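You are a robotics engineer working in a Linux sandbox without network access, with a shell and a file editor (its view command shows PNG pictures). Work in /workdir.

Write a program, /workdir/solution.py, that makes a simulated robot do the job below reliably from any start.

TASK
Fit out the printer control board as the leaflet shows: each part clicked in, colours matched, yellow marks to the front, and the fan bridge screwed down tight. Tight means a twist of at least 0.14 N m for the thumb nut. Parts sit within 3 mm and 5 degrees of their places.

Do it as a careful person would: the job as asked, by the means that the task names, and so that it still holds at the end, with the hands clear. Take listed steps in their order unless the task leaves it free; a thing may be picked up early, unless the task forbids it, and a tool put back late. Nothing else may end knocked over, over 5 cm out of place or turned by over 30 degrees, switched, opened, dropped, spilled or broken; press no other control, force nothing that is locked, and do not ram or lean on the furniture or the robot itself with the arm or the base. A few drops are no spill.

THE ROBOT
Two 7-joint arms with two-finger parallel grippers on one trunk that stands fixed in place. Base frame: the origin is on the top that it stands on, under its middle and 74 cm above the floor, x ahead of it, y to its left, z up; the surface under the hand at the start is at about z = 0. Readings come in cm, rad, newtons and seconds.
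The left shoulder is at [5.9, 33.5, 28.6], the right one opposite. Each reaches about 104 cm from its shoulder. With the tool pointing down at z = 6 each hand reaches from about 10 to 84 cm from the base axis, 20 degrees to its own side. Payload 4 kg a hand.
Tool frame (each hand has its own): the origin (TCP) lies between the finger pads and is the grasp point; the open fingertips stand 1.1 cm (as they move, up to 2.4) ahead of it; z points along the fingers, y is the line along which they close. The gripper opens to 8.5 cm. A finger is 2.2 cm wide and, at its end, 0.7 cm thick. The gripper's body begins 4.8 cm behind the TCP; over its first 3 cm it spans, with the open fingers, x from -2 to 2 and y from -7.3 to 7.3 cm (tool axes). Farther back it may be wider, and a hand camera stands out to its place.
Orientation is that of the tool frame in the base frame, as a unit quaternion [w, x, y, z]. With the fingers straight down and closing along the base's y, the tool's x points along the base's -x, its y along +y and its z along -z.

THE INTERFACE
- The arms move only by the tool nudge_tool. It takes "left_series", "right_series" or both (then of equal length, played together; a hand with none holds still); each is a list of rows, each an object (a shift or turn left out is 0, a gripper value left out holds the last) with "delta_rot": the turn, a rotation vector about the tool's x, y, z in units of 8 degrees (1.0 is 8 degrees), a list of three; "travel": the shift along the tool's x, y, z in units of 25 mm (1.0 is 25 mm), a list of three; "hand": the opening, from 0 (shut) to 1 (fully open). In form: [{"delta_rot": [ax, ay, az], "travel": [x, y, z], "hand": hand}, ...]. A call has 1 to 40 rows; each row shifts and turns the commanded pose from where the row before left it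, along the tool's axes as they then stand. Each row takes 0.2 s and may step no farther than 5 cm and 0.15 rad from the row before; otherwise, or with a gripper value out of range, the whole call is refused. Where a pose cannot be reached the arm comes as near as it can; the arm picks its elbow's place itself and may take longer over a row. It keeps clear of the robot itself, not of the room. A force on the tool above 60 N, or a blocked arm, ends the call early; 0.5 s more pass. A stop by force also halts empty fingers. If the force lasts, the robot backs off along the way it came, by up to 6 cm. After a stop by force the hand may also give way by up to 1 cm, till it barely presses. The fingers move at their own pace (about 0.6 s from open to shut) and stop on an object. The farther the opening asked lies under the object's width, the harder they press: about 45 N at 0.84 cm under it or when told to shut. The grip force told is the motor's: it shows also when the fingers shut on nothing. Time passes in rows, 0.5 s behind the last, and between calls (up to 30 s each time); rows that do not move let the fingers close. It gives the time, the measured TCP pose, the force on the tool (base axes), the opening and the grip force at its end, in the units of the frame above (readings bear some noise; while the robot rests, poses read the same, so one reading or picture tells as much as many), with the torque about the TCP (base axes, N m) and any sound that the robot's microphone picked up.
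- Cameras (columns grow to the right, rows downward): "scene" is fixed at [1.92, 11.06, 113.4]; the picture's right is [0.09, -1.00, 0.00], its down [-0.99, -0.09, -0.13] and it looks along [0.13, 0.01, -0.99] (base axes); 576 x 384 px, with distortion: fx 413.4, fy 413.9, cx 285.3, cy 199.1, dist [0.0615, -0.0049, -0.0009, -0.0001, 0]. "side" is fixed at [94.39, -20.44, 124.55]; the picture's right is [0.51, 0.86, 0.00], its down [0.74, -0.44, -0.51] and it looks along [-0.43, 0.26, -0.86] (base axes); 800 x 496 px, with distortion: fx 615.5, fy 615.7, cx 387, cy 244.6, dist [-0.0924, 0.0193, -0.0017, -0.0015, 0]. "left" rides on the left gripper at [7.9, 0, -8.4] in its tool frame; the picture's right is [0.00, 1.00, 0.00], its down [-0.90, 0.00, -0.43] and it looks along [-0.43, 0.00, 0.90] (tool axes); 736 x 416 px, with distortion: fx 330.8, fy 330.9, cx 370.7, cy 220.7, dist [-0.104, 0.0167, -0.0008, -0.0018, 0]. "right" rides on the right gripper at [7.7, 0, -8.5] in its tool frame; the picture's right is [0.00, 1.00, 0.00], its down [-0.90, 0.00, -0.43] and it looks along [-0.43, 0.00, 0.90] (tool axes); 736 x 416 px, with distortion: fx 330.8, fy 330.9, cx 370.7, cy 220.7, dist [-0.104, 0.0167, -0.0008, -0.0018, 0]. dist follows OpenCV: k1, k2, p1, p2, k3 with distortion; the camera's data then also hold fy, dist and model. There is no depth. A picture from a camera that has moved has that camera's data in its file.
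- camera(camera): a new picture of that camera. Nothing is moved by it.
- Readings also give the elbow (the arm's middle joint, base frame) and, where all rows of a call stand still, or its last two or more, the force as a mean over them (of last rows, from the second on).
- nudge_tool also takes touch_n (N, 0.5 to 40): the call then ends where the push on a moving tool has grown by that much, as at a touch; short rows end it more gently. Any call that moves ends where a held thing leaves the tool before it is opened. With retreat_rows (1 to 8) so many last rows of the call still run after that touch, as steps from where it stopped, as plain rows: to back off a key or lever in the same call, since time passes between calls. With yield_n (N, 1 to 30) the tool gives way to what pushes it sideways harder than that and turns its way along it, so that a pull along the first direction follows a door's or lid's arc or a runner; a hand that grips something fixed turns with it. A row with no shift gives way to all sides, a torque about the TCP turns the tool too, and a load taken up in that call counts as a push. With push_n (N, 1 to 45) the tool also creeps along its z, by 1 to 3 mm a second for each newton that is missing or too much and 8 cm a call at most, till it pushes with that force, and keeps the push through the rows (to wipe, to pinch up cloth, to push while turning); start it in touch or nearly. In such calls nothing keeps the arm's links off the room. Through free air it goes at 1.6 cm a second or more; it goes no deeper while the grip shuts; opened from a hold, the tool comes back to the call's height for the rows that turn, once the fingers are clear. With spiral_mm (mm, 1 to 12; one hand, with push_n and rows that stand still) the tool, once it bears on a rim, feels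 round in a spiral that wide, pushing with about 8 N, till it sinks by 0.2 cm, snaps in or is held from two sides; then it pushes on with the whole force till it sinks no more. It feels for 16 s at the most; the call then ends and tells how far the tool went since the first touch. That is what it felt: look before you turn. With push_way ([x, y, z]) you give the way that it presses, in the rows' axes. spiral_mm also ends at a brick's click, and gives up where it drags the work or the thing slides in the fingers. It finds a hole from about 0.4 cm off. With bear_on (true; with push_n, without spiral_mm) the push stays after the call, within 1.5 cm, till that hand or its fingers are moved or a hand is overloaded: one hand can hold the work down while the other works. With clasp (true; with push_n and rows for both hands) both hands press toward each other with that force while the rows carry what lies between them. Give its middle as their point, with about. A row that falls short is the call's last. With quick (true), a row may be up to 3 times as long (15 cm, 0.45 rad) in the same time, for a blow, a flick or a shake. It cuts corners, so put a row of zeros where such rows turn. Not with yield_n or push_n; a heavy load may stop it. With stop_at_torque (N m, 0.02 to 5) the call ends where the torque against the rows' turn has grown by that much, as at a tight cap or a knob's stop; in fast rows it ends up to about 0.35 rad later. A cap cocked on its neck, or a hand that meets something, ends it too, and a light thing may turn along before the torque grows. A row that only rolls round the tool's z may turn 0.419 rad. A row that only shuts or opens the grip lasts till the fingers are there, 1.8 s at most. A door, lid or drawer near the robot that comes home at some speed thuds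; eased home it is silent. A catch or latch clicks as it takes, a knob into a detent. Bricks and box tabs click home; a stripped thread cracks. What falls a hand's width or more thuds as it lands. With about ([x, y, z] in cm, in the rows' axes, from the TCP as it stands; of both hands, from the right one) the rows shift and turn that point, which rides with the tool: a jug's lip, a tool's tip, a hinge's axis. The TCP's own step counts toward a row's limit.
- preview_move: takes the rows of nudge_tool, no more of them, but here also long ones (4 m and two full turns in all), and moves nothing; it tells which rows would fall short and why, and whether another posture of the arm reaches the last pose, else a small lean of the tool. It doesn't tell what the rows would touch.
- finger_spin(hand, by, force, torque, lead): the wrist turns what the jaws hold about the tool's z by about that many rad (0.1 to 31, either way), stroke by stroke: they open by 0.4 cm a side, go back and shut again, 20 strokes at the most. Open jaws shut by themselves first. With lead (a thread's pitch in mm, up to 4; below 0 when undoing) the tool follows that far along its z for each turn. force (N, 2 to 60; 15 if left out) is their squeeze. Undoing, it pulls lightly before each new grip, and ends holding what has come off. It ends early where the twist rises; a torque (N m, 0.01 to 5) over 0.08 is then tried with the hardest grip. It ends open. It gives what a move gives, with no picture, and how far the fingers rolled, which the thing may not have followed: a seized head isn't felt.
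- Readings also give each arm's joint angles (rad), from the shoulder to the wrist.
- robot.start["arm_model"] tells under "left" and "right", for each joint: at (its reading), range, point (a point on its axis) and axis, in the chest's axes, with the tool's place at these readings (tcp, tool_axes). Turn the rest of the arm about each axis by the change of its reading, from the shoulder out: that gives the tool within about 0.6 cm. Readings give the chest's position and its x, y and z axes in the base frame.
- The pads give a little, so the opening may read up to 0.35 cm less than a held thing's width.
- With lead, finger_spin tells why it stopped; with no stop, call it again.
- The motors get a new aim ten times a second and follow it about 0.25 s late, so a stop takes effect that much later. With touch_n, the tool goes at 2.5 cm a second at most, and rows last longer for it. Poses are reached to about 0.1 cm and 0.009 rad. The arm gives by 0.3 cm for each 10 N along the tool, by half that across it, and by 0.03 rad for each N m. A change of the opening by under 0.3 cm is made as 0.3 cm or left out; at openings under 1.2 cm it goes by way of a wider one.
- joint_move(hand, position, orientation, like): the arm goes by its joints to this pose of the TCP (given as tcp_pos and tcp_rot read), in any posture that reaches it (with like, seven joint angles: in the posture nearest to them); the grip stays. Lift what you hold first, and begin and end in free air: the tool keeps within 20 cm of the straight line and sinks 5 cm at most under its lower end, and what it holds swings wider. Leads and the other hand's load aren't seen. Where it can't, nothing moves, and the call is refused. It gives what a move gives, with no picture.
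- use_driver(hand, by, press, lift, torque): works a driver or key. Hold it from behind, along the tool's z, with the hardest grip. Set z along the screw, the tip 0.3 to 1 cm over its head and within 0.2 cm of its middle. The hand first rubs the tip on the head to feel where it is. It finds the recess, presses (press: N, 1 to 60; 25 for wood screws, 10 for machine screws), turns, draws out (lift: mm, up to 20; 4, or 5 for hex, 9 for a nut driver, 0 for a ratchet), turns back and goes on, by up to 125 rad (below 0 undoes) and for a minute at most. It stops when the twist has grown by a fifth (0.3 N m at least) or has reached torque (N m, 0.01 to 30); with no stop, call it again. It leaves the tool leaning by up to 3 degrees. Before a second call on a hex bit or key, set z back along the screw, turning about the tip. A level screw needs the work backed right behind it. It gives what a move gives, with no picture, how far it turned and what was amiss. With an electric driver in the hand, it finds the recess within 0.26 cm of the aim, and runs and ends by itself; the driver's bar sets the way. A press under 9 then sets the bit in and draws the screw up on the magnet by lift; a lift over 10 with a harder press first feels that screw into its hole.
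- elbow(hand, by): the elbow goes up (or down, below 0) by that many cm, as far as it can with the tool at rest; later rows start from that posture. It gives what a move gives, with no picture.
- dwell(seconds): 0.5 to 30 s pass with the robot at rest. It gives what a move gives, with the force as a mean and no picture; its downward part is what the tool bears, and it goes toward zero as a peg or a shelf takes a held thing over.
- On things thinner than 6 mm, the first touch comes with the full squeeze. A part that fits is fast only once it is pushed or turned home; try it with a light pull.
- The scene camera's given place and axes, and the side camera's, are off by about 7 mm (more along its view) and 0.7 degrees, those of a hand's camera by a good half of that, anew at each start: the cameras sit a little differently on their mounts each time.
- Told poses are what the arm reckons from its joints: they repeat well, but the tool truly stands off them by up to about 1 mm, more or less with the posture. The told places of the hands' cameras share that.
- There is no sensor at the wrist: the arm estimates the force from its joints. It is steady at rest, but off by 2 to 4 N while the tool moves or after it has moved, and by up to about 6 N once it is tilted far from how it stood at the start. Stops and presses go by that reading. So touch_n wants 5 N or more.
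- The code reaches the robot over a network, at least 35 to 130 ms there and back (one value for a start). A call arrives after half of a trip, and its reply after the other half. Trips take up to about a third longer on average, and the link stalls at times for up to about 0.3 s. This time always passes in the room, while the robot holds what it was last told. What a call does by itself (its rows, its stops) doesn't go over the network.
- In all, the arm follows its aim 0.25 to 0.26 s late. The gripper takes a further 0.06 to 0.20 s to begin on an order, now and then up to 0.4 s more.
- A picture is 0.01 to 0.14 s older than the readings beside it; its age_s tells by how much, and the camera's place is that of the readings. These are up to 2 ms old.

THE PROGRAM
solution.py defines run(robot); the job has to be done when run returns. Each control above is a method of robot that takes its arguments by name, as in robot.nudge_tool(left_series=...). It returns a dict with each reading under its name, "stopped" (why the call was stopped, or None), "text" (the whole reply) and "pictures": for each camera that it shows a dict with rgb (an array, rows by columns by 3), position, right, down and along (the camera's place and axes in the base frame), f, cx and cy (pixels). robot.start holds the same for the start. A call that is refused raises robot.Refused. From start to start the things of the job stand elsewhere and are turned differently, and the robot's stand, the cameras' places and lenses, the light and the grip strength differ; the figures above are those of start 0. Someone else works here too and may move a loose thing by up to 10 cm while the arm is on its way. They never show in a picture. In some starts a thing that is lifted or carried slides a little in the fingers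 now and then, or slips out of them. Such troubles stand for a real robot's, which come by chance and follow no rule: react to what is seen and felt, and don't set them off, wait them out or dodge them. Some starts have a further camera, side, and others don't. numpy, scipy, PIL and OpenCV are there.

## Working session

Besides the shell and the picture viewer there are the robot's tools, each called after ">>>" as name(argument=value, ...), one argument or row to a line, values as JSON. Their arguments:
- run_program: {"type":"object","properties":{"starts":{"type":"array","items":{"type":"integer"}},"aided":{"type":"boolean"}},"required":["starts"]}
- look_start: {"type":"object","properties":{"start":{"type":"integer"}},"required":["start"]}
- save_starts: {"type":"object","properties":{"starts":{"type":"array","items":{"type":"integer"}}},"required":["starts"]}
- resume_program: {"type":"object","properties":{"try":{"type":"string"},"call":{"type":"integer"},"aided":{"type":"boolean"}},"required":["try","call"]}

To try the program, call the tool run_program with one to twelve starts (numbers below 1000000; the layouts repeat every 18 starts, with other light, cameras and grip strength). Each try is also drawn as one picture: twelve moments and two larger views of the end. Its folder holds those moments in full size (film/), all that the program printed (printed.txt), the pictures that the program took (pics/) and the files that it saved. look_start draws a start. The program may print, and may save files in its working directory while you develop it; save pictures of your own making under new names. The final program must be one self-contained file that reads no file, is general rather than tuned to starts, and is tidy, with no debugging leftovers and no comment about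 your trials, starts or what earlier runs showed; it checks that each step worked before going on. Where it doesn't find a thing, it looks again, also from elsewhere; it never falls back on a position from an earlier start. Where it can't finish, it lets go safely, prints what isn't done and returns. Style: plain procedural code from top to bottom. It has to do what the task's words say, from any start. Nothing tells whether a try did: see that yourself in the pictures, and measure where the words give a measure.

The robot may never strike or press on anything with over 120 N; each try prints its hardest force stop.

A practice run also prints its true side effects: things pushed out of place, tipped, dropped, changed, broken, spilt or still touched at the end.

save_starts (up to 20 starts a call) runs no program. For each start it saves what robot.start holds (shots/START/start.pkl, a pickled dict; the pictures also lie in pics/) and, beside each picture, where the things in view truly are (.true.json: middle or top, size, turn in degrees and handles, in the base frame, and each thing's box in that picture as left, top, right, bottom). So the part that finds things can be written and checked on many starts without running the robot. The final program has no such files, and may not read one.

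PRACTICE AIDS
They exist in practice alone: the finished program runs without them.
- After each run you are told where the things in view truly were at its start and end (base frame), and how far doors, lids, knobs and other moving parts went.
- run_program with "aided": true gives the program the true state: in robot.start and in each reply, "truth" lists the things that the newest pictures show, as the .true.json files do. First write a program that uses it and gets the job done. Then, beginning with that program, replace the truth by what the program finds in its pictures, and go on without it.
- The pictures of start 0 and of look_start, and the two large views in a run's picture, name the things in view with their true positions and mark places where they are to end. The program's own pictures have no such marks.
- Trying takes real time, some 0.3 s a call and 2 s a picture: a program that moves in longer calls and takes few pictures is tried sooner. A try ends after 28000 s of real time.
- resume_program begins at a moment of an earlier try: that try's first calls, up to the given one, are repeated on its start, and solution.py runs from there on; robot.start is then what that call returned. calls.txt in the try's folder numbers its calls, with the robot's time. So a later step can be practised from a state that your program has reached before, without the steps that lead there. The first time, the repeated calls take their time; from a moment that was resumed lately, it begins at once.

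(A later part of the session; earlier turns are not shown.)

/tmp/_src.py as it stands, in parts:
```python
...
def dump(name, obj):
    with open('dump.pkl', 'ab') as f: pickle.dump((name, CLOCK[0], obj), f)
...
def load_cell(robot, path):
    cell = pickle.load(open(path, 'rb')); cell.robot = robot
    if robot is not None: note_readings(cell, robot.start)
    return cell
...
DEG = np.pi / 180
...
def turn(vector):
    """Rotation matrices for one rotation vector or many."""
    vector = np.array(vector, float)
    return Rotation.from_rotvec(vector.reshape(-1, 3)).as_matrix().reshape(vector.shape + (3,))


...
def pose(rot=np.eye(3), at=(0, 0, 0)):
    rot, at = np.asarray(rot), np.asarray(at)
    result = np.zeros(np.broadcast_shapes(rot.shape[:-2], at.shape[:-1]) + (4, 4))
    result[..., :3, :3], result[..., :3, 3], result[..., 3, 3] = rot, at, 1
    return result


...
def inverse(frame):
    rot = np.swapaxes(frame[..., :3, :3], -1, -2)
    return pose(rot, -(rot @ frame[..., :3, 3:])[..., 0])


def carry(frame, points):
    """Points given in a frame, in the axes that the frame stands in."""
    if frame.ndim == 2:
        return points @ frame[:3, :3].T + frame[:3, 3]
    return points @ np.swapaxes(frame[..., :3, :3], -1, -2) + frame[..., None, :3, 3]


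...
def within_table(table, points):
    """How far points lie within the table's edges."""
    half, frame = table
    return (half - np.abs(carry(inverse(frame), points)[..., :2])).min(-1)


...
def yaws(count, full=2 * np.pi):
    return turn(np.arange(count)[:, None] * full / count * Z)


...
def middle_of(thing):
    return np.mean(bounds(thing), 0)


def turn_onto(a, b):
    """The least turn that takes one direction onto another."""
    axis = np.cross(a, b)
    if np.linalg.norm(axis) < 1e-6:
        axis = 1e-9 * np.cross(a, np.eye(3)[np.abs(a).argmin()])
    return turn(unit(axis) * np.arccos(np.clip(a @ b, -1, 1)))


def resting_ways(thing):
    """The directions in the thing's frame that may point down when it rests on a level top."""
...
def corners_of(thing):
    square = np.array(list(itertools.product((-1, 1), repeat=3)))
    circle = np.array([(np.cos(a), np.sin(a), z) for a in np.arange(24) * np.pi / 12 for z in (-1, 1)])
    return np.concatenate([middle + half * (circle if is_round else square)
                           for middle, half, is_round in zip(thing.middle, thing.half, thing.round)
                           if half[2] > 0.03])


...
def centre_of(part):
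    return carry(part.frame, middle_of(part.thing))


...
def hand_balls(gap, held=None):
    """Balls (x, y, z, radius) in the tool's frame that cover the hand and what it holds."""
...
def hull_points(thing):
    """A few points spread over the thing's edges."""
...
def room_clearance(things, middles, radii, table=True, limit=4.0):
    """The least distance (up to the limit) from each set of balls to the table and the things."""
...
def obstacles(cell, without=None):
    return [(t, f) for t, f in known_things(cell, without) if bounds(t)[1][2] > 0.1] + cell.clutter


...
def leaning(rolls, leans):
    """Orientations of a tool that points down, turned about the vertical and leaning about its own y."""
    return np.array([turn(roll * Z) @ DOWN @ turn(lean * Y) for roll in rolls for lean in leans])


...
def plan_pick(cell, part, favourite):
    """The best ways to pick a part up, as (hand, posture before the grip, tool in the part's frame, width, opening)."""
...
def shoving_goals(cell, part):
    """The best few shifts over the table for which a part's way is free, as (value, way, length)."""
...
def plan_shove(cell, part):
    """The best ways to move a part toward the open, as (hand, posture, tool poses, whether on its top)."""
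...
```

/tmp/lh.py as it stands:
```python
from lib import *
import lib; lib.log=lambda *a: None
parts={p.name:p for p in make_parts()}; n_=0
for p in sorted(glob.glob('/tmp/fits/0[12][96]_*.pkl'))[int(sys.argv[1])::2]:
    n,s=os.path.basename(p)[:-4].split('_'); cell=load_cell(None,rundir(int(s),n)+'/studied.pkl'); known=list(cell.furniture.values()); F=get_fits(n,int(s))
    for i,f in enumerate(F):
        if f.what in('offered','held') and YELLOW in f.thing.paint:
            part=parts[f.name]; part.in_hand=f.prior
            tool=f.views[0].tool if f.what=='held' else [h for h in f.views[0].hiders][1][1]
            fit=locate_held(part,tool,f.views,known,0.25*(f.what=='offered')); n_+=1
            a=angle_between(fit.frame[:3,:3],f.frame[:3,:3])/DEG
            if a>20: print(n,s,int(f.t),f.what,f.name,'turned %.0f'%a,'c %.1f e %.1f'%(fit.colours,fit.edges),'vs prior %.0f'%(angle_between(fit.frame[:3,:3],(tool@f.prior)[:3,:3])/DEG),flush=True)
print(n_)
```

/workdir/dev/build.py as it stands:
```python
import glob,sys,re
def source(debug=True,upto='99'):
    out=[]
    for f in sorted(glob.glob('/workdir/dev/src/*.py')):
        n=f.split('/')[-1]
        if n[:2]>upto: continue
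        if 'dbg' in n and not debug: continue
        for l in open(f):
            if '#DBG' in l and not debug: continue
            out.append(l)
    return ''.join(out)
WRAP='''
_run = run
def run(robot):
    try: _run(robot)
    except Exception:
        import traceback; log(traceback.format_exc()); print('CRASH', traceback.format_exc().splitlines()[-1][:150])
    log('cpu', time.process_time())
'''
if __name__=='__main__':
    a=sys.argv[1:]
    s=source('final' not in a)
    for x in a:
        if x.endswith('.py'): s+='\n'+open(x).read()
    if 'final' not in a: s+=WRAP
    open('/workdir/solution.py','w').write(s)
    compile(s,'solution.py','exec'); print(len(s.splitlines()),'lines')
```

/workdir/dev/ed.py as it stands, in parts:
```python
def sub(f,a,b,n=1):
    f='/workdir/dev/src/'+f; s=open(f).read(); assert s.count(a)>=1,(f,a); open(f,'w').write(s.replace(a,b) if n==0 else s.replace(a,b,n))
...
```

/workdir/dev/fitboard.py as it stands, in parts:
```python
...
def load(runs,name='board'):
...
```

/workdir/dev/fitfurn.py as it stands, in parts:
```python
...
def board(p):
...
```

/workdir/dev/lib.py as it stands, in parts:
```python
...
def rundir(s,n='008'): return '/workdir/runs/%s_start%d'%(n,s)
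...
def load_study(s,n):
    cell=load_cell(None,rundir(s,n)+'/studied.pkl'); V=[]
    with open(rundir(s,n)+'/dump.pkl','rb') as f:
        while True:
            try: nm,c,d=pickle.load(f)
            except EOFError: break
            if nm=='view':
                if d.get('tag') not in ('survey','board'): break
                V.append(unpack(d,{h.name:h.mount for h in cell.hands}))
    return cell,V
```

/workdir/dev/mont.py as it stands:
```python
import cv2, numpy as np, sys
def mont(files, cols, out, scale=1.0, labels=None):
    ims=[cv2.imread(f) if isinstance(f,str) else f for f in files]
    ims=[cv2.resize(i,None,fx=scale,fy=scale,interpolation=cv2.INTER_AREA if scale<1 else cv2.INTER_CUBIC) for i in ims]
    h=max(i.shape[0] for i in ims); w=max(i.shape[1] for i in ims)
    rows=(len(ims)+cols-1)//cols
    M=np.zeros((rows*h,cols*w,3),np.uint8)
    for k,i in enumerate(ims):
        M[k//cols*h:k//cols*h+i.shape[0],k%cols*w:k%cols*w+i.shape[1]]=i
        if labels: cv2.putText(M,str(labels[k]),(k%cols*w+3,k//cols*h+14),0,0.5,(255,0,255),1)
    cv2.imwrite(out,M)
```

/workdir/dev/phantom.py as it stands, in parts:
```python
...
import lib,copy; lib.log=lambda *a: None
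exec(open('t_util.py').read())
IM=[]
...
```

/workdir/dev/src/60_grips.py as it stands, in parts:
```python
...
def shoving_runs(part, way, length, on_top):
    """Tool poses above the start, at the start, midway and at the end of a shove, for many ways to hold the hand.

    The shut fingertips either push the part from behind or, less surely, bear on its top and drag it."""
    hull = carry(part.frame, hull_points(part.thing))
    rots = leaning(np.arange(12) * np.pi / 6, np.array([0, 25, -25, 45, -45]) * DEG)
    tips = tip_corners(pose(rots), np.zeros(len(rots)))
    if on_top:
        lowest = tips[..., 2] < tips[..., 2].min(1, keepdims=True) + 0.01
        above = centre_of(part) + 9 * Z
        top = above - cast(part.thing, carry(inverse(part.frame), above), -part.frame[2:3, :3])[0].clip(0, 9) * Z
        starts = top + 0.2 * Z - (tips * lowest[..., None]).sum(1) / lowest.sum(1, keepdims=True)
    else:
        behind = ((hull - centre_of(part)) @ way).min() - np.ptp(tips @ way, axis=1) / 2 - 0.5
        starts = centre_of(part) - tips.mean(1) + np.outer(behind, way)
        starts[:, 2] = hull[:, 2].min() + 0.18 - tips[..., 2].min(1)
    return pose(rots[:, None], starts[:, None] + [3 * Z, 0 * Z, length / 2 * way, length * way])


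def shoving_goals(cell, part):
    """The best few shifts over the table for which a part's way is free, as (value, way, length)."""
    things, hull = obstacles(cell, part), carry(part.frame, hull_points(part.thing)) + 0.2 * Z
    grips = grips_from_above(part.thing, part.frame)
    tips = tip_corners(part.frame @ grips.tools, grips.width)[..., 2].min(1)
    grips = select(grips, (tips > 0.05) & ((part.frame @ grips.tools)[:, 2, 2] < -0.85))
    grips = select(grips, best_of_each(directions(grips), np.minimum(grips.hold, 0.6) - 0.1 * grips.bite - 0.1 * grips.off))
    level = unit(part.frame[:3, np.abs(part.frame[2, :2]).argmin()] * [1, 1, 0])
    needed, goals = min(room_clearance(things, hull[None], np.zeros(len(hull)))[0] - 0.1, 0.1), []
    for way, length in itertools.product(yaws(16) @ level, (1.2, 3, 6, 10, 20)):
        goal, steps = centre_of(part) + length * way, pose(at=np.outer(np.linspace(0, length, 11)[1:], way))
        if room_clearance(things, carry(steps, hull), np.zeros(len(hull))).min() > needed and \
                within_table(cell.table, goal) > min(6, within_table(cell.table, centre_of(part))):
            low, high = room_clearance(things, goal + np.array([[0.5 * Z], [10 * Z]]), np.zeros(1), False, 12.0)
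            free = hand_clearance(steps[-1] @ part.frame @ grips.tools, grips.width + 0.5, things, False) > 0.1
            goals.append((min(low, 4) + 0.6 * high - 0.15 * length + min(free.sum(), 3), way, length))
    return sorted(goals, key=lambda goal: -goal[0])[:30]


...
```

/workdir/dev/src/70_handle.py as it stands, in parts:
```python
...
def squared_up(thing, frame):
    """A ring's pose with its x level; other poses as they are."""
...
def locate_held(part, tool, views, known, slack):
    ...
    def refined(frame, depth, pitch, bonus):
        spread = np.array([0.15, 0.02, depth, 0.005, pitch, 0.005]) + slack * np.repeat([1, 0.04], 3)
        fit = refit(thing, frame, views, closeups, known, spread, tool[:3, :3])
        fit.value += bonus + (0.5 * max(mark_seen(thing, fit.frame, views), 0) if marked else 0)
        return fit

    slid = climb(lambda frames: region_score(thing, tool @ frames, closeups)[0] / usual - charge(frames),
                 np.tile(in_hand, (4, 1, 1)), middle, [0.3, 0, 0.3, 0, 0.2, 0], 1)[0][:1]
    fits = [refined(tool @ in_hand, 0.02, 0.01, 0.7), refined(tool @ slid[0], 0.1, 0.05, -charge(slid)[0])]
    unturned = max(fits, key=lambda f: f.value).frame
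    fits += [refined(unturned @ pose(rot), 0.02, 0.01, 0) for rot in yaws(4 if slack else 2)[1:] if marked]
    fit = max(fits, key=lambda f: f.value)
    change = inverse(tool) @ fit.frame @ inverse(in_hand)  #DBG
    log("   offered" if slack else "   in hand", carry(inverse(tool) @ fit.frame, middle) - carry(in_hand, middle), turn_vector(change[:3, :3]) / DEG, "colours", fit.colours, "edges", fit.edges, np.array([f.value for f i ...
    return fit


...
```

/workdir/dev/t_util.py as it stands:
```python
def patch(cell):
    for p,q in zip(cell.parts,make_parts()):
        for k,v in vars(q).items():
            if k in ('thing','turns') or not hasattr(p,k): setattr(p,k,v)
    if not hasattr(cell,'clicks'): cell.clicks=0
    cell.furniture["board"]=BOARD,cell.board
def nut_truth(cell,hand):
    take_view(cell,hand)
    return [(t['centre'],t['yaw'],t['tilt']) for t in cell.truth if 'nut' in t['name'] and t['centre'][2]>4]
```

```bash
cd /workdir/dev; export OMP_NUM_THREADS=1 PYTHONPATH=.:$PYTHONPATH; cat > /tmp/e.py <<'E'
from ed import *
sub('70_handle.py','''        fit.value += bonus + (0.5''','''        fit.bonus = bonus
        fit.value += bonus + (0.5''')
sub('70_handle.py','''    unturned = max(fits, key=lambda f: f.value).frame
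    fits += [refined(unturned @ pose(rot), 0.02, 0.01, 0) for rot in yaws(4 if slack else 2)[1:] if marked]
''','''    fit, turns = max(fits, key=lambda f: f.value), pose(yaws(4 if slack else 2)[1:])
    fits += [refined(frame, 0.02, 0.01, fit.bonus - 0.7) for frame in fit.frame @ turns if marked]
''')
E
python3 /tmp/e.py; (python3 /tmp/lh.py 0 > /tmp/l0.txt 2>&1 &); python3 /tmp/lh.py 1; sleep 20; cat /tmp/l0.txt
```

```text
019 122 1166 held orange terminal block turned 180 c 2.5 e 0.5 vs prior 180
288
026 146 1107 offered orange terminal block turned 180 c 2.1 e 0.7 vs prior 180
026 146 1117 held orange terminal block turned 180 c 1.9 e 0.3 vs prior 180
```

```bash
cd /workdir/dev; export OMP_NUM_THREADS=1 PYTHONPATH=.:$PYTHONPATH; cat > drops.py <<'E'
from lib import *
import lib; lib.log=lambda *a: None; lib.rows_fall_short=lambda *a: False
exec(open('t_util.py').read())
rng=np.random.default_rng(int(sys.argv[1])); s=int(sys.argv[2])
cell=load_cell(None,rundir(s,'026')+'/studied.pkl'); patch(cell); cell.setbacks=0
for h in cell.hands: h.held=None
for part in cell.parts:
    if part.name in sys.argv[3:] or any(a in part.name for a in sys.argv[3:]):
        out=[]
        for k in range(8):
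            while True:
                ways=resting_ways(part.thing); w=ways[rng.integers(len(ways))]
                if 'fuse' in part.name and abs(w[1])<.9: continue
                rot=turn(rng.uniform(0,6.3)*Z)@turn_onto(w,-Z); xy=rng.uniform([-10,-6],[10,6])
                c=carry(cell.board,np.r_[xy,0]); F=pose(rot,c-rot@middle_of(part.thing)); F[2,3]+=c[2]+0.005-carry(F,corners_of(part.thing))[:,2].min()
                P=carry(F,hull_points(part.thing))+[0,0,.11]
                if room_clearance(obstacles(cell,part),P[None],np.zeros(len(P)),False)[0]>0: break
            part.frame=squared_up(part.thing,F); part.failed_grips=[]; code=''
            for i in range(3):
                if plan_pick(cell,part,None): code+='P'; break
                sh=plan_shove(cell,part)
                if not sh: code+='N'; break
                run=sh[0][2]; code+='t' if sh[0][3] else 's'; part.frame=pose(at=(run[3]-run[1])[:3,3])@part.frame
            out.append(code+('' if code=='P' else str(xy.round().astype(int))))
        print(part.name,' '.join(out),flush=True)
    part.frame=cell.board@part.place; part.fitted=True
E
(timeout 500 python3 drops.py 1 147 white relay processor "red fuse" "left spacer" > /tmp/d0.txt 2>&1 &); timeout 500 python3 drops.py 2 144 "blue fuse" green "right spacer" "left thumb"; sleep 5; cat /tmp/d0.txt
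```

```text
blue fuse tP[ 1 -4] P N[-1  5] P sP[-6  1] tP[0 6] sss[9 3] P
green terminal block P tP[-8 -3] P P P P P P
right spacer P P P P P P P P
left thumb nut N[-5  1] P N[-2  2] P P stP[-6 -2] P P
white stepper driver P P P P P P P P
relay P P P P P P P P
processor module P P P P P P tP[5 1] P
red fuse P tP[ 4 -3] ttP[ 1 -1] N[ 2 -3] sP[-8  3] P P P
left spacer tP[-8  5] tN[3 1] P P P P P tP[ 2 -3]
```

```bash
cd /workdir/dev; export OMP_NUM_THREADS=1 PYTHONPATH=.:$PYTHONPATH; python3 - <<'E'
s=open('drops.py').read()
s=s.replace("if not sh: code+='N'; break","if not sh: code+='N%d'%len(shoving_goals(cell,part)); pickle.dump((cell,cell.parts.index(part)),open('/tmp/nopick_%s_%d_%d.pkl'%(s,cell.parts.index(part),k),'wb')); break")
s=s.replace("range(8)","range(14)")
open('drops.py','w').write(s)
E
rm -f /tmp/nopick_*; (timeout 500 python3 drops.py 1 147 "red fuse" "left spacer" "right thumb" > /tmp/d0.txt 2>&1 &); timeout 500 python3 drops.py 2 144 "blue fuse" "left thumb"; sleep 45; cat /tmp/d0.txt
```

```text
blue fuse tP[ 1 -4] P N2[-1  5] P sP[-6  1] tP[0 6] sss[9 3] P sP[10  1] P P sP[ 9 -3] P P
left thumb nut P tP[ 5 -3] P N7[-1  1] P P P P P P P P P P
red fuse P P P P P P tP[ 2 -3] P sP[-4 -3] tP[8 2] P P tP[-4 -2] P
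left spacer P P P P P P P P P tP[ 6 -3] tP[ 1 -4] P P P
```

```bash
cd /workdir/dev; export OMP_NUM_THREADS=1 PYTHONPATH=.:$PYTHONPATH; sleep 20; cat /tmp/d0.txt | tail -1; cat > /tmp/e.py <<'E'
from ed import *
sub('60_grips.py','''    """The best few shifts over the table for which a part's way is free, as (value, way, length)."""''','''    """The best few shifts of a part over the table, as (value, way, length); only a short one may graze something."""''')
sub('60_grips.py','''        if room_clearance(things, carry(steps, hull), np.zeros(len(hull))).min() > needed and \\
                within_table(cell.table, goal) > min(6, within_table(cell.table, centre_of(part))):
''','''        blocked = (np.minimum.accumulate(room_clearance(things, carry(steps, hull), np.zeros(len(hull)))) < needed).mean()
        if blocked < (0.7 if length < 2 else 0.01) and \\
                within_table(cell.table, goal) > min(6, within_table(cell.table, centre_of(part))):
''')
sub('60_grips.py','min(free.sum(), 3), way, length))','min(free.sum(), 3) - 15 * blocked, way, length))')
sub('60_grips.py','''    rots = leaning(np.arange(12) * np.pi / 6, np.array([0, 25, -25, 45, -45]) * DEG)
''','''    rots = leaning(np.arange(12) * np.pi / 6, np.array([0, 13, -13, 27, -27, 45, -45]) * DEG)
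''')
E
python3 /tmp/e.py; cat > /tmp/np.py <<'E'
from lib import *
import lib; lib.log=lambda *a: None
for p in sorted(glob.glob('/tmp/nopick_*')):
    cell,k=pickle.load(open(p,'rb')); part=cell.parts[k]; t0=time.time(); sh=plan_shove(cell,part); G=shoving_goals(cell,part)
    things,balls=obstacles(cell,part),hand_balls(0.0); best=[]
    for v,way,length in G:
        for top in (0,1):
            runs=shoving_runs(part,way,length,top)
            r=np.array([room_clearance(things+[(part.thing,part.frame)]*(k<2),carry(runs[:,k],balls[:,:3]),balls[:,3],False,1.) for k in range(4)])
            best.append((round(r.min(0).max(),2),round(r[:2].min(0).max(),2),top,length))
    print(p,carry(inverse(cell.board),centre_of(part)),len(G),len(sh),sorted(best)[-3:],'%.0fs'%(time.time()-t0))
E
python3 /tmp/np.py
```

```text
left spacer P P P P P P P P P tP[ 6 -3] tP[ 1 -4] P P P
/tmp/nopick_144_13_3.pkl [-1.347  1.171  1.071] 13 0 [(np.float64(0.09), np.float64(0.09), 1, 1.2), (np.float64(0.09), np.float64(0.09), 1, 1.2), (np.float64(0.09), np.float64(0.09), 1, 1.2)] 12s
/tmp/nopick_144_7_2.pkl [-0.871  4.773  0.214] 4 8 [(np.float64(0.04), np.float64(0.04), 1, 6), (np.float64(0.19), np.float64(0.56), 0, 1.2), (np.float64(0.33), np.float64(0.94), 0, 1.2)] 2s
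/tmp/nopick_147_14_4.pkl [-8.689  5.574  1.071] 30 0 [(np.float64(0.08), np.float64(0.53), 0, 20), (np.float64(0.16), np.float64(0.46), 0, 10), (np.float64(0.16), np.float64(0.46), 0, 20)] 17s
/tmp/nopick_147_14_7.pkl [-2.288  0.726  1.071] 25 8 [(np.float64(0.2), np.float64(0.2), 1, 3), (np.float64(0.2), np.float64(0.2), 1, 20), (np.float64(0.2), np.float64(0.2), 1, 20)] 15s
```

```bash
cd /workdir/dev; ls; wc -l src/*; cat build.py; cat t_full.py
```

```text
boot.pkl
boot.py
boot0.pkl
build.py
cal.pkl
cal1.py
cal2.py
cal3.py
cal4.py
cal5.py
cal6.py
cal7.py
cal8.py
cal_all.py
cam0.py
cands.pkl
carry.py
chain.py
chain2.py
chain3.py
colours.pkl
colours.py
cplot.py
drops.py
ed.py
endtruth.py
errs.py
errs2.py
fitboard.py
fitboard2.py
fitdims.py
fitfinger.py
fitfinger2.py
fitfurn.py
fits.py
furn.pkl
furn2.py
inh.py
inh2.py
inh3.py
ins.sh
kin_test.py
lg.sh
lib.py
mkfits.py
mont.py
nut1.py
nut2.py
phantom.py
plan1.py
q.py
scene1.py
scene2.py
scene3.py
sfm.py
show.py
show11.py
slides.py
slips.py
src
summ.py
t_body.py
t_collect.py
t_full.py
t_motion.py
t_nut.py
t_part.py
t_press.py
t_probe.py
t_settle.py
t_study.py
t_util.py
tones.py
truth.pkl
    12 src/00_head.py
    31 src/05_dbg.py
   124 src/10_geometry.py
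    26 src/19_table.py
    52 src/20_paints.py
    45 src/21_models.py
    54 src/22_parts.py
    55 src/30_camera.py
   130 src/31_edges.py
    98 src/32_regions.py
   157 src/33_find.py
   146 src/34_locate.py
   134 src/35_scene.py
   175 src/40_arm.py
   320 src/41_moves.py
    42 src/42_cell.py
   170 src/50_look.py
   382 src/60_grips.py
   225 src/70_handle.py
   263 src/80_fit.py
    25 src/90_run.py
  2666 total
import glob,sys,re
def source(debug=True,upto='99'):
    out=[]
    for f in sorted(glob.glob('/workdir/dev/src/*.py')):
        n=f.split('/')[-1]
        if n[:2]>upto: continue
        if 'dbg' in n and not debug: continue
        for l in open(f):
            if '#DBG' in l and not debug: continue
            out.append(l)
    return ''.join(out)
WRAP='''
_run = run
def run(robot):
    try: _run(robot)
    except Exception:
        import traceback; log(traceback.format_exc()); print('CRASH', traceback.format_exc().splitlines()[-1][:150])
    log('cpu', time.process_time())
'''
if __name__=='__main__':
    a=sys.argv[1:]
    s=source('final' not in a)
    for x in a:
        if x.endswith('.py'): s+='\n'+open(x).read()
    if 'final' not in a: s+=WRAP
    open('/workdir/solution.py','w').write(s)
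    compile(s,'solution.py','exec'); print(len(s.splitlines()),'lines')
def run(robot):
    cell=make_cell(robot); study_table(cell); save_cell(cell,'studied')
    for part in cell.parts:
        try: ok=fit_part(cell,part)
        except Exception:
            import traceback; log('CRASH',traceback.format_exc()); ok=False
        if not ok:
            log('GAVE UP',part.name)
            for h in cell.hands:
                if h.held is not None: set_down(cell,h)
            if on_studs(part) and 'nut' not in part.name: break
        save_cell(cell,'after_%d'%cell.parts.index(part))
    stand_clear(cell)
    log('END',[p.name for p in cell.parts if not p.fitted]); print('undone',[p.name for p in cell.parts if not p.fitted])
```

```bash
cd /workdir/dev; cat src/90_run.py src/80_fit.py
```

```text
# ---------------------------------------------------------------- the job

def stand_clear(cell):
    """Put down whatever is still held and lift both hands well away from the work."""
    for hand in cell.hands:
        try:
            if hand.held is not None:
                set_down(cell, hand)
        except Slipped:
            pass
        spots = np.array([hand.tool[:3, 3] * [1, 1, 0] + [0, hand.side * y, 30] for y in (0, 10, 20)])
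        go_to_best(cell, [(hand, pose(upright(hand.tool), spots), 0)])


def run(robot):
    cell = make_cell(robot)
    if study_table(cell):
        for part in cell.parts:
            if not fit_part(cell, part):
                break
    stand_clear(cell)
    undone = [part.name for part in cell.parts if not part.fitted]
    print("Not fitted: " + ", ".join(undone) if undone else "All parts are fitted and both nuts are tight.")


# ---------------------------------------------------------------- fitting parts

THREAD = 0.55  # how far a nut is screwed down from where it meets the thread
PITCH = 1.0  # mm
FULL_TURN = 38.0  # about the turn that takes a nut all the way down
TIGHT = 0.2  # N m, with a margin over the 0.14 that is asked


def ways_to_seat(cell, hand):
    return seat_postures(cell, hand, hand.held, inverse(hand.held.in_hand)[None], np.array([hand.gap]), 0)


def carry_to_seat(cell, hand):
    """Bring the held part above its place. Gives the seat's pose on the board, or None."""
    ways, above = ways_to_seat(cell, hand), shift(z=entry_height(hand.held) + HOVER)
    for k in np.argsort(effort(cell, hand, ways.joints) - 4 * ways.room)[:5]:
        goal = ways.seat[k] @ inverse(hand.held.in_hand)
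        if go(cell, hand, ways.joints[k], above @ goal, onward=[goal]) and not rows_fall_short(cell, hand, [goal]):
            return inverse(cell.board) @ ways.seat[k]
    return None


def see_board(cell, hand):
    """The board's pose as a new view from the hand has it, which takes out the arm's own small error there."""
    view = take_view(cell, hand)
    known = [(p.thing, p.frame) for p in cell.parts if p.fitted]
    known += [(hand.held.thing, view.tool @ hand.held.in_hand)] if hand.held else []
    frame, matches = fit_edges(BOARD, cell.board, [view], (5, 3, 2), 0.3, (0.3, 0.3, 0.01, 1e-4, 1e-4, 0.01), known=known)
    log("   board seen", (inverse(cell.board) @ frame)[:3, 3], turn_vector((inverse(cell.board) @ frame)[:3, :3]) / DEG, edge_agreement(matches, frame))  #DBG
    return frame if edge_agreement(matches, frame) > 0.3 else cell.board


def push_down(cell, hand, force, **options):
    """Push straight down with a force for a second or so. Gives how far the tool has sunk."""
    before = hand.tool[2, 3]
    play(cell, hand, [{}] * 5, push_n=force, push_way=(-hand.tool[2, :3]).tolist(), **options)
    log("      push", force, options, "sank", before - hand.tool[2, 3], hand.force)  #DBG
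    return before - hand.tool[2, 3]


def bare_spot(cell, hand, seat):
    """The nearest pose, turned like the seat, in which the held part stands on the bare board; or None."""
    part, things = hand.held, obstacles(cell)
    places = np.stack(np.meshgrid(np.arange(-104, 105) / 10, np.arange(-64, 65) / 10, [0.0]), -1)[:, :, 0]
    columns = carry(cell.board, places.reshape(-1, 1, 3) + np.outer([0.05, 1.15], Z))
    bare = (room_clearance(things, columns, np.zeros(2), False, 0.1) > 0.01).reshape(places.shape[:2])
    footprint = np.ones(2 * np.round(10 * bounds(part.thing)[1][1::-1] + 3).astype(int) + 1)
    margin = cv2.distanceTransform(cv2.erode(bare.astype(np.uint8), footprint, borderValue=0), cv2.DIST_L2, 3) / 10
    frames = pose(seat[:3, :3], carry(cell.board, places[margin > 0] + entry_height(part) * Z))
    costs = np.linalg.norm((frames - seat)[:, :3, 3], axis=1) - 10 * np.minimum(margin[margin > 0], 0.35)
    frames = frames[best_of_each(np.round(frames[:, :2, 3]), -costs)]
    tools = frames @ inverse(part.in_hand)
    free = np.flatnonzero(hand_clearance(tools, np.full(len(tools), hand.gap), things) > 0.15)
    return next((frames[k] for k in free[:6] if not rows_fall_short(cell, hand, tools[k, None])), None)


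def gauge(cell, hand, seat):
    """Touch the bare board with the held part, to feel how far it stands out of the fingers.

    The hand's camera has told on which line of sight the part is; the touch tells where on that line.
    False if the part cannot be sitting in the fingers as it seemed to."""
    part, spot = hand.held, bare_spot(cell, hand, seat)
    if spot is None:
        log("   no gauge spot")  #DBG
        return True
    start, touch = hand.tool, spot @ inverse(part.in_hand)
    over = [pose(tool[:3, :3], [*tool[:2, 3], touch[2, 3] + STUD_TOP + 0.6]) for tool in (start, touch)]
    slide(cell, hand, *over, shift(z=1.0) @ touch, shift(z=0.4) @ touch)
    push_down(cell, hand, 8)
    sight = carry(hand.tool @ part.in_hand, bounds(part.thing)[1][2] / 2 * Z) - carry(hand.tool, hand.camera[:3, 3])
    shorter = touch[2, 3] - hand.tool[2, 3]
    log("   gauge", shorter, "at", carry(inverse(cell.board), spot[:3, 3]))  #DBG
    part.in_hand = pose(at=shorter * sight @ hand.tool[:3, :3] / sight[2]) @ part.in_hand
    slide(cell, hand, *over[::-1], shift(z=max(-shorter, 0)) @ start)
    return abs(shorter) < 0.55


def press_home(cell, hand, part, seat, clicks):
    """Press on the middle of a part that stands in its socket, with the shut fingertips, till it has clicked in."""
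    target = pose(upright(hand.tool), carry(seat, (bounds(part.thing)[1][2] + finger_tip(0)) * Z))
    slide(cell, hand, shift(z=entry_height(part) + 1.0) @ target)
    set_gap(cell, hand, 0)
    slide(cell, hand, shift(z=-0.2) @ target, step=0.3, touch_n=8)
    for force in (20, 30, 40):
        push_down(cell, hand, force)
        if cell.clicks > clicks:
            break
    log("   pressed", (hand.tool - target)[:3, 3], hand.force, cell.clicks - clicks)  #DBG
    slide(cell, hand, shift(z=4) @ target)


def click_in(cell, hand, part, seat):
    """Push a held part into its socket, feeling round for it if it bears on the rim, and press it home."""
    clicks, goal = cell.clicks, seat @ inverse(part.in_hand)
    in_slot = goal[2, 3] + entry_height(part) - 0.09
    stands_alone = "driver" in part.name or "processor" in part.name
    push_down(cell, hand, 7)
    if hand.tool[2, 3] > in_slot:
        push_down(cell, hand, 13, spiral_mm=2.5)
    for force in (13, 19) if stands_alone else (13, 19, 26, 33):
        if cell.clicks == clicks and hand.tool[2, 3] < in_slot:
            push_down(cell, hand, force)
    moved = (hand.tool - goal)[:3, 3]
    log("   sunk to", inverse(cell.board)[:3, :3] @ moved, "of", entry_height(part), "clicks", cell.clicks - clicks)  #DBG
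    across = seat[:3, :3] @ across_slots(part)
    part.aside = -np.sign(moved @ across) * cell.random.uniform(0.03, 0.15) * across
    if cell.clicks > clicks or (stands_alone and moved[2] < 0.25 and np.linalg.norm(moved[:2]) < 0.3):
        let_go(cell, hand, 0.9)
        slide(cell, hand, shift(z=3) @ hand.tool, step=1.0)
        press_home(cell, hand, part, seat, clicks)
        part.fitted = cell.clicks > clicks


def slip_on(cell, hand, part, seat):
    """Let a held spacer or the bridge down over the studs, feeling round for them if it bears on their tops."""
    goal = seat @ inverse(part.in_hand)
    slide(cell, hand, shift(z=-0.5) @ goal, step=0.4, touch_n=6)
    log("      touch at", (hand.tool - goal)[:3, 3])  #DBG
    if hand.tool[2, 3] - goal[2, 3] > 0.25:
        push_down(cell, hand, 10, spiral_mm=4)
    log("   sunk to", inverse(cell.board)[:3, :3] @ (hand.tool - goal)[:3, 3], "of", entry_height(part))  #DBG
    height = hand.tool[2, 3] - goal[2, 3]
    if height < 0.6:
        let_go(cell, hand, 0.9)
        slide(cell, hand, shift(z=entry_height(part) + 1) @ hand.tool, step=1.0)
        part.fitted = is_in_place(cell, hand, part, seat, abs(height) < 0.25)


def is_in_place(cell, hand, part, seat, felt):
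    """Whether a new view from the hand shows the part at its seat; less will do where it has been felt there."""
    views, known = [take_view(cell, hand)], known_things(cell, part)
    fit = refit(part.thing, seat, views, closeups_of(part.thing, seat, views, known, 0.8), known,
                [0.3, 0.3, 0.02, 0.01, 0.01, 0.02], np.eye(3))
    log("   in place", (fit.frame - seat)[:3, 3], "colours", fit.colours, "edges", fit.edges, felt); dump("fit", dict(what="placed", name=part.name, frame=fit.frame, n=1))  #DBG
    if felt:
        return fit.colours > 0 or fit.edges > 0.5
    return is_convincing(fit) and is_like(part.thing, fit.frame, seat, 0.4, 0.1)


def roll_room(hand):
    """How far the wrist can still turn the tool about its z."""
    if hand.axes[6] @ hand.home[:3, 2] > 0:
        return hand.limits[1, 6] - hand.joints[6]
    return hand.joints[6] - hand.limits[0, 6]


def tighten(cell, hand):
    """Turn a nut till its twist rises to that of a tight one twice running. Gives the turn up to each such rise."""
    rolled, rises, running = 0.0, [], 0
    for _ in range(10):
        angle = 1.5 if running or (rises and rolled > 0.8 * FULL_TURN) else 4 * np.pi
        squeeze = min(20 + 10 * (len(rises) - running), 40)
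        reply = note_readings(cell, cell.robot.finger_spin(
            hand=hand.name, by=angle, force=squeeze, torque=TIGHT, lead=PITCH))
        rolled += reply.get("fingers rolled", 0.0)
        running = running + 1 if "torque asked" in str(reply["stopped"]) else 0
        rises += [rolled] if running else []
        if running == 2 or rolled > 1.3 * FULL_TURN:
            break
    return rises


def is_on_stud(part, frame, seat):
    """Whether a part is a nut that sits on its stud in this pose; from there it cannot simply be lifted."""
    offset = (frame - seat)[:3, 3]
    return is_nut(part) and frame[2, 2] > 0.95 and np.linalg.norm(offset[:2]) < 0.6 and offset[2] < THREAD + 0.55


def screw_down(cell, hand, part, seat):
    """Take a held nut that sits on its stud anew from straight above, and turn it till it is tight."""
    centred = pose(upright(hand.tool), carry(hand.tool @ part.in_hand, (0.45 + finger_tip(hand.gap)) * Z))
    let_go(cell, hand, 0.9)
    slide(cell, hand, centred, centred @ pose(turn(min(roll_room(hand) - 1.5, 0) * Z)), step=0.5)
    rises = []
    if grip(cell, hand, 2 * bounds(part.thing)[1][0]):
        play(cell, hand, [{"delta_rot": [0, 0, 1]}] * 7, push_n=5)
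        rises = tighten(cell, hand)
    set_gap(cell, hand, 3.2)
    slide(cell, hand, shift(z=3) @ hand.tool, step=1.0)
    part.fitted = bool(rises) and (rises[-1] > 0.7 * FULL_TURN or is_in_place(cell, hand, part, seat, False))
    part.frame, part.failed_grips = seat, []


def screw_on(cell, hand, part, seat):
    """Set a held nut on its stud, feeling round for the stud if it bears on its top, and screw it down."""
    goal = seat @ inverse(part.in_hand)
    slide(cell, hand, shift(z=0.2) @ goal, step=0.2, touch_n=6)
    push_down(cell, hand, 7)
    if hand.tool[2, 3] - goal[2, 3] > THREAD + 0.15:
        push_down(cell, hand, 8, spiral_mm=3)
    log("   sunk to", inverse(cell.board)[:3, :3] @ (hand.tool - goal)[:3, 3], "of", entry_height(part))  #DBG
    if hand.tool[2, 3] - goal[2, 3] < THREAD + 0.25 and is_on_stud(part, hand.tool @ part.in_hand, seat):
        screw_down(cell, hand, part, seat)


def across_slots(part):
    """The direction, in a part's frame, in which its pins are thin."""
    lowest = part.thing.half[(part.thing.middle - part.thing.half)[:, 2].argmin()]
    return X if lowest[0] < lowest[1] else Y


def put_in(cell, hand):
    """Set the held part into its place and make it fast. If it doesn't go in, lift it off and look at it again."""
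    part = hand.held
    place = carry_to_seat(cell, hand)
    seat = None if place is None else see_board(cell, hand) @ place
    if seat is None or not (on_studs(part) or gauge(cell, hand, seat)):
        part.misses += 4
        return
    above = pose(at=part.aside + (entry_height(part) + 0.3) * Z) @ seat @ inverse(part.in_hand)
    part.misses += 2
    if not slide(cell, hand, shift(z=0.5) @ above, above, step=0.3, touch_n=8)["stopped"]:
        settle(cell, hand, above)
    (screw_on if is_nut(part) else slip_on if on_studs(part) else click_in)(cell, hand, part, seat)
    if hand.held is None:
        part.frame = cell.board @ place
    else:
        slide(cell, hand, shift(z=1.2) @ above, step=0.5)
        go_to_best(cell, [(hand, pose(hand.tool[:3, :3], open_spots(cell, 6.0, 4)), 0)])
        see_in_hand(cell, hand)


def doubt_place(part):
    """What cannot be picked up may be something else: have the part searched for all over the table again."""
    part.ruled_out.append(centre_of(part))
    part.failed_picks = 0
    forget(part, None)


def fit_part(cell, part):
    """Take the next step that a part needs, whatever has become of it, till it is fitted."""
    log("====", part.name); cell.tag = part.name  #DBG
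    searches = 0
    for step in range(36):
        hand = next((h for h in cell.hands if h.held is part), None)
        cell.setbacks = max(step - 2, 0)
        try:
            if hand is None and part.frame is None:
                searches += 1
                if searches > 6:
                    break
                search_for(cell, part)
            elif hand is None and part.failed_picks >= 4:
                doubt_place(part)
            elif hand is None:
                part.failed_picks += 1
                pick_up(cell, part)
            elif is_on_stud(part, hand.tool @ part.in_hand, seats(cell, part)[0]):
                screw_down(cell, hand, part, seats(cell, part)[0])
            elif part.misses > 3:
                set_down(cell, hand)
            elif len(ways_to_seat(cell, hand).grip):
                put_in(cell, hand)
            elif not hand_over(cell, hand):
                set_down(cell, hand)
        except (Slipped, cell.robot.Refused) as trouble:
            log("   SLIPPED", repr(trouble))  #DBG
            continue
        if part.fitted:
            break
    return part.fitted
```

```bash
cd /workdir/dev; python3 build.py t_full.py; cp -r src /tmp/src_027
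```

```text
2688 lines
```

>>> run_program(
  starts=[152,153,154],
)

```text
start 152: the program ran to its end; ended at 1646 s after 798 calls; force stops 0; side effects: none; picture: runs/027_start152/film.png
truly, at the start (base frame, cm): orange spacer middle [21.5, -2.6, 1.7], turned -66.0 degrees; orange spacer middle [20.2, -15.9, 1.7], turned 28.0 degrees; fan bridge middle [56.9, -28.4, 0.7], turned 98.0 degrees; purple stepper driver middle [30.2, 26.5, 0.7], turned 94.0 degrees; red stepper driver middle [36.0, 41.5, 0.7], turned 105.0 degrees; blue stepper driver middle [32.3, 21.8, 0.7], turned 94.0 degrees; white stepper driver middle [46.1, 29.4, 0.7], turned 157.0 degrees; processor module middle [24.1, 17.5, 0.7], turned 18.0 degrees; black relay middle [11.3, 9.4, 0.8], turned -77.0 degrees; red fuse middle [36.0, -18.9, 0.8], turned 56.0 degrees; blue fuse middle [42.9, 8.2, 0.9], turned 69.0 degrees; green terminal block middle [24.7, -11.3, 0.7], turned -179.0 degrees; orange terminal block middle [27.9, -18.6, 1.3], turned 130.0 degrees; thumb nut middle [21.5, 1.5, 0.7], turned 73.0 degrees; thumb nut middle [30.3, -26.6, 1.3], turned 176.0 degrees; leaflet middle [63.8, 5.5, 13.3], turned -89.0 degrees
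truly, at the end (base frame, cm): orange spacer middle [39.1, 13.1, 3.3], turned -22.0 degrees; orange spacer middle [39.1, -5.2, 3.3], turned 70.0 degrees; fan bridge middle [39.1, 3.9, 5.7], turned 90.0 degrees; purple stepper driver middle [39.1, 9.7, 3.0], turned -90.0 degrees; red stepper driver middle [39.1, 5.9, 3.0], turned -90.0 degrees; blue stepper driver middle [39.1, 2.1, 3.0], turned -90.0 degrees; white stepper driver middle [39.1, -1.7, 3.0], turned -90.0 degrees; processor module middle [33.2, 5.4, 2.4], turned -90.0 degrees; black relay middle [34.5, 1.0, 2.9], turned -91.0 degrees; red fuse middle [34.5, 11.2, 2.7], turned -90.0 degrees; blue fuse middle [30.9, 11.2, 2.7], turned 90.0 degrees; green terminal block middle [30.5, 0.6, 2.9], turned -89.0 degrees; orange terminal block middle [30.5, -3.8, 2.9], turned -90.0 degrees; thumb nut middle [39.1, -5.2, 6.0], turned -170.0 degrees; thumb nut middle [39.1, 13.2, 6.0], turned 26.0 degrees; leaflet middle [63.8, 5.5, 13.3], turned -89.0 degrees
undone []

start 153: the program ran to its end; ended at 1717 s after 872 calls; force stops 0; side effects: none; picture: runs/027_start153/film.png
truly, at the start (base frame, cm): orange spacer middle [20.7, -9.6, 1.7], turned 118.0 degrees; orange spacer middle [30.8, -32.5, 2.3], turned 5.0 degrees; fan bridge middle [48.4, -23.1, 1.5], turned 91.0 degrees; purple stepper driver middle [22.2, 18.3, 0.7], turned 142.0 degrees; red stepper driver middle [46.8, 0.9, 0.7], turned 10.0 degrees; blue stepper driver middle [19.4, 40.9, 0.7], turned 85.0 degrees; white stepper driver middle [42.8, 21.7, 0.7], turned -164.0 degrees; processor module middle [36.1, 39.3, 0.7], turned -24.0 degrees; black relay middle [41.1, 36.8, 0.8], turned 138.0 degrees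; red fuse middle [23.2, 4.7, 0.2], turned 123.0 degrees; blue fuse middle [27.3, 8.6, 0.6], turned 90.0 degrees; green terminal block middle [28.4, -10.6, 0.7], turned 116.0 degrees; orange terminal block middle [13.7, -12.5, 0.7], turned -114.0 degrees; thumb nut middle [16.0, 5.7, 0.7], turned 49.0 degrees; thumb nut middle [16.5, -17.9, 0.7], turned 173.0 degrees; bridge rest middle [44.4, -18.1, 0.7], turned -93.0 degrees
truly, at the end (base frame, cm): orange spacer middle [39.1, 13.2, 3.3], turned 114.0 degrees; orange spacer middle [39.1, -5.2, 3.3], turned 49.0 degrees; fan bridge middle [39.0, 4.0, 5.7], turned 90.0 degrees; red stepper driver middle [39.1, 5.9, 3.0], turned -90.0 degrees; blue stepper driver middle [39.1, 2.1, 3.0], turned -90.0 degrees; processor module middle [33.2, 5.4, 2.4], turned -90.0 degrees; black relay middle [34.5, 1.0, 2.9], turned -90.0 degrees; red fuse middle [34.5, 11.2, 2.7], turned 90.0 degrees; blue fuse middle [30.9, 11.2, 2.7], turned -90.0 degrees; green terminal block middle [30.5, 0.6, 2.9], turned -89.0 degrees; orange terminal block middle [30.5, -3.8, 2.9], turned -90.0 degrees; thumb nut middle [39.1, -5.2, 6.0], turned 25.0 degrees; thumb nut middle [39.1, 13.2, 6.0], turned -171.0 degrees; bridge rest middle [44.4, -18.1, 0.7], turned -93.0 degrees; leaflet middle [63.4, 7.3, 13.3], turned -88.0 degrees; white parts holder middle [31.3, -24.0, 0.9], turned -90.0 degrees
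undone []

start 154: the program ran to its end; ended at 1653 s after 864 calls; force stops 0; side effects: none; picture: runs/027_start154/film.png
truly, at the start (base frame, cm): orange spacer middle [32.5, -41.0, 1.7], turned -131.0 degrees; orange spacer middle [26.7, -31.4, 2.3], turned -100.0 degrees; fan bridge middle [47.0, -33.2, 2.0], turned 60.0 degrees; purple stepper driver middle [34.9, 30.1, 0.7], turned 66.0 degrees; red stepper driver middle [29.8, 28.1, 0.7], turned -11.0 degrees; blue stepper driver middle [33.1, 43.4, 0.7], turned -67.0 degrees; white stepper driver middle [19.6, 12.8, 0.7], turned -40.0 degrees; processor module middle [54.8, 30.7, 0.7], turned 94.0 degrees; black relay middle [28.1, 49.4, 0.8], turned 105.0 degrees; red fuse middle [22.8, 6.3, 0.2], turned -25.0 degrees; blue fuse middle [43.7, -10.5, 0.2], turned 80.0 degrees; green terminal block middle [16.0, 4.2, 0.7], turned -147.0 degrees; orange terminal block middle [46.1, 1.4, 0.7], turned -41.0 degrees; thumb nut middle [37.8, -8.4, 1.0], turned -133.0 degrees; thumb nut middle [19.8, -13.1, 0.7], turned 160.0 degrees; bridge rest middle [43.8, -25.2, 0.7], turned -81.0 degrees
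truly, at the end (base frame, cm): orange spacer middle [39.1, 13.2, 3.3], turned 4.0 degrees; orange spacer middle [39.1, -5.2, 3.3], turned -56.0 degrees; fan bridge middle [39.1, 4.1, 5.7], turned 90.0 degrees; purple stepper driver middle [39.1, 9.7, 3.0], turned -90.0 degrees; red stepper driver middle [39.1, 5.9, 3.0], turned -90.0 degrees; blue stepper driver middle [39.1, 2.1, 3.0], turned -90.0 degrees; white stepper driver middle [39.1, -1.7, 3.0], turned -90.0 degrees; processor module middle [33.2, 5.4, 2.4], turned -90.0 degrees; black relay middle [34.5, 1.0, 2.9], turned -90.0 degrees; red fuse middle [34.5, 11.2, 2.7], turned 89.0 degrees; blue fuse middle [30.9, 11.2, 2.7], turned 90.0 degrees; green terminal block middle [30.5, 0.6, 2.9], turned -90.0 degrees; orange terminal block middle [30.5, -3.8, 2.9], turned -90.0 degrees; thumb nut middle [39.1, -5.2, 6.0], turned -89.0 degrees; thumb nut middle [39.1, 13.2, 6.0], turned -177.0 degrees; leaflet middle [61.1, 2.1, 13.3], turned -87.0 degrees
undone []
```

```bash
cd /workdir/dev; for s in 152 153 154; do python3 summ.py ../runs/027_start$s 2>&1 | tail -25; done; cat summ.py | head -30
```

```text
import sys,re,glob
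for d in sorted(glob.glob('/workdir/runs/%s_start*'%sys.argv[1])):
    L=open(d+'/log.txt').read().splitlines()
    out=[];cur=None
    for l in L:
        m=re.match(r'\[ *(\d+)\|',l)
        if '====' in l:
            cur=dict(n=''.join(w[:3] for w in l.split('==== ')[1].split()[:2]),t=int(m.group(1)),ev=''); out.append(cur)
        elif cur:
            if m: cur['e']=int(m.group(1))
            for k,c in (('looked','l'),('NO PICK','N'),('  grip ','g'),('offered','o'),('sunk to','i'),('pressed','P'),('set down','D'),('SLIPPED','!'),('search ','S'),('GAVE UP','X'),('CRASH','C'),('touched','t'),('above 60','F'),('no route','r')):
                if k in l: cur['ev']+=c
    print(d.split('start')[-1],'study',out[0]['t'] if out else None,' '.join('%s:%s'%(c['n'],c['ev']) for c in out if c['ev'] not in ('lgogi','lgi','lgig')), L[-1])
```

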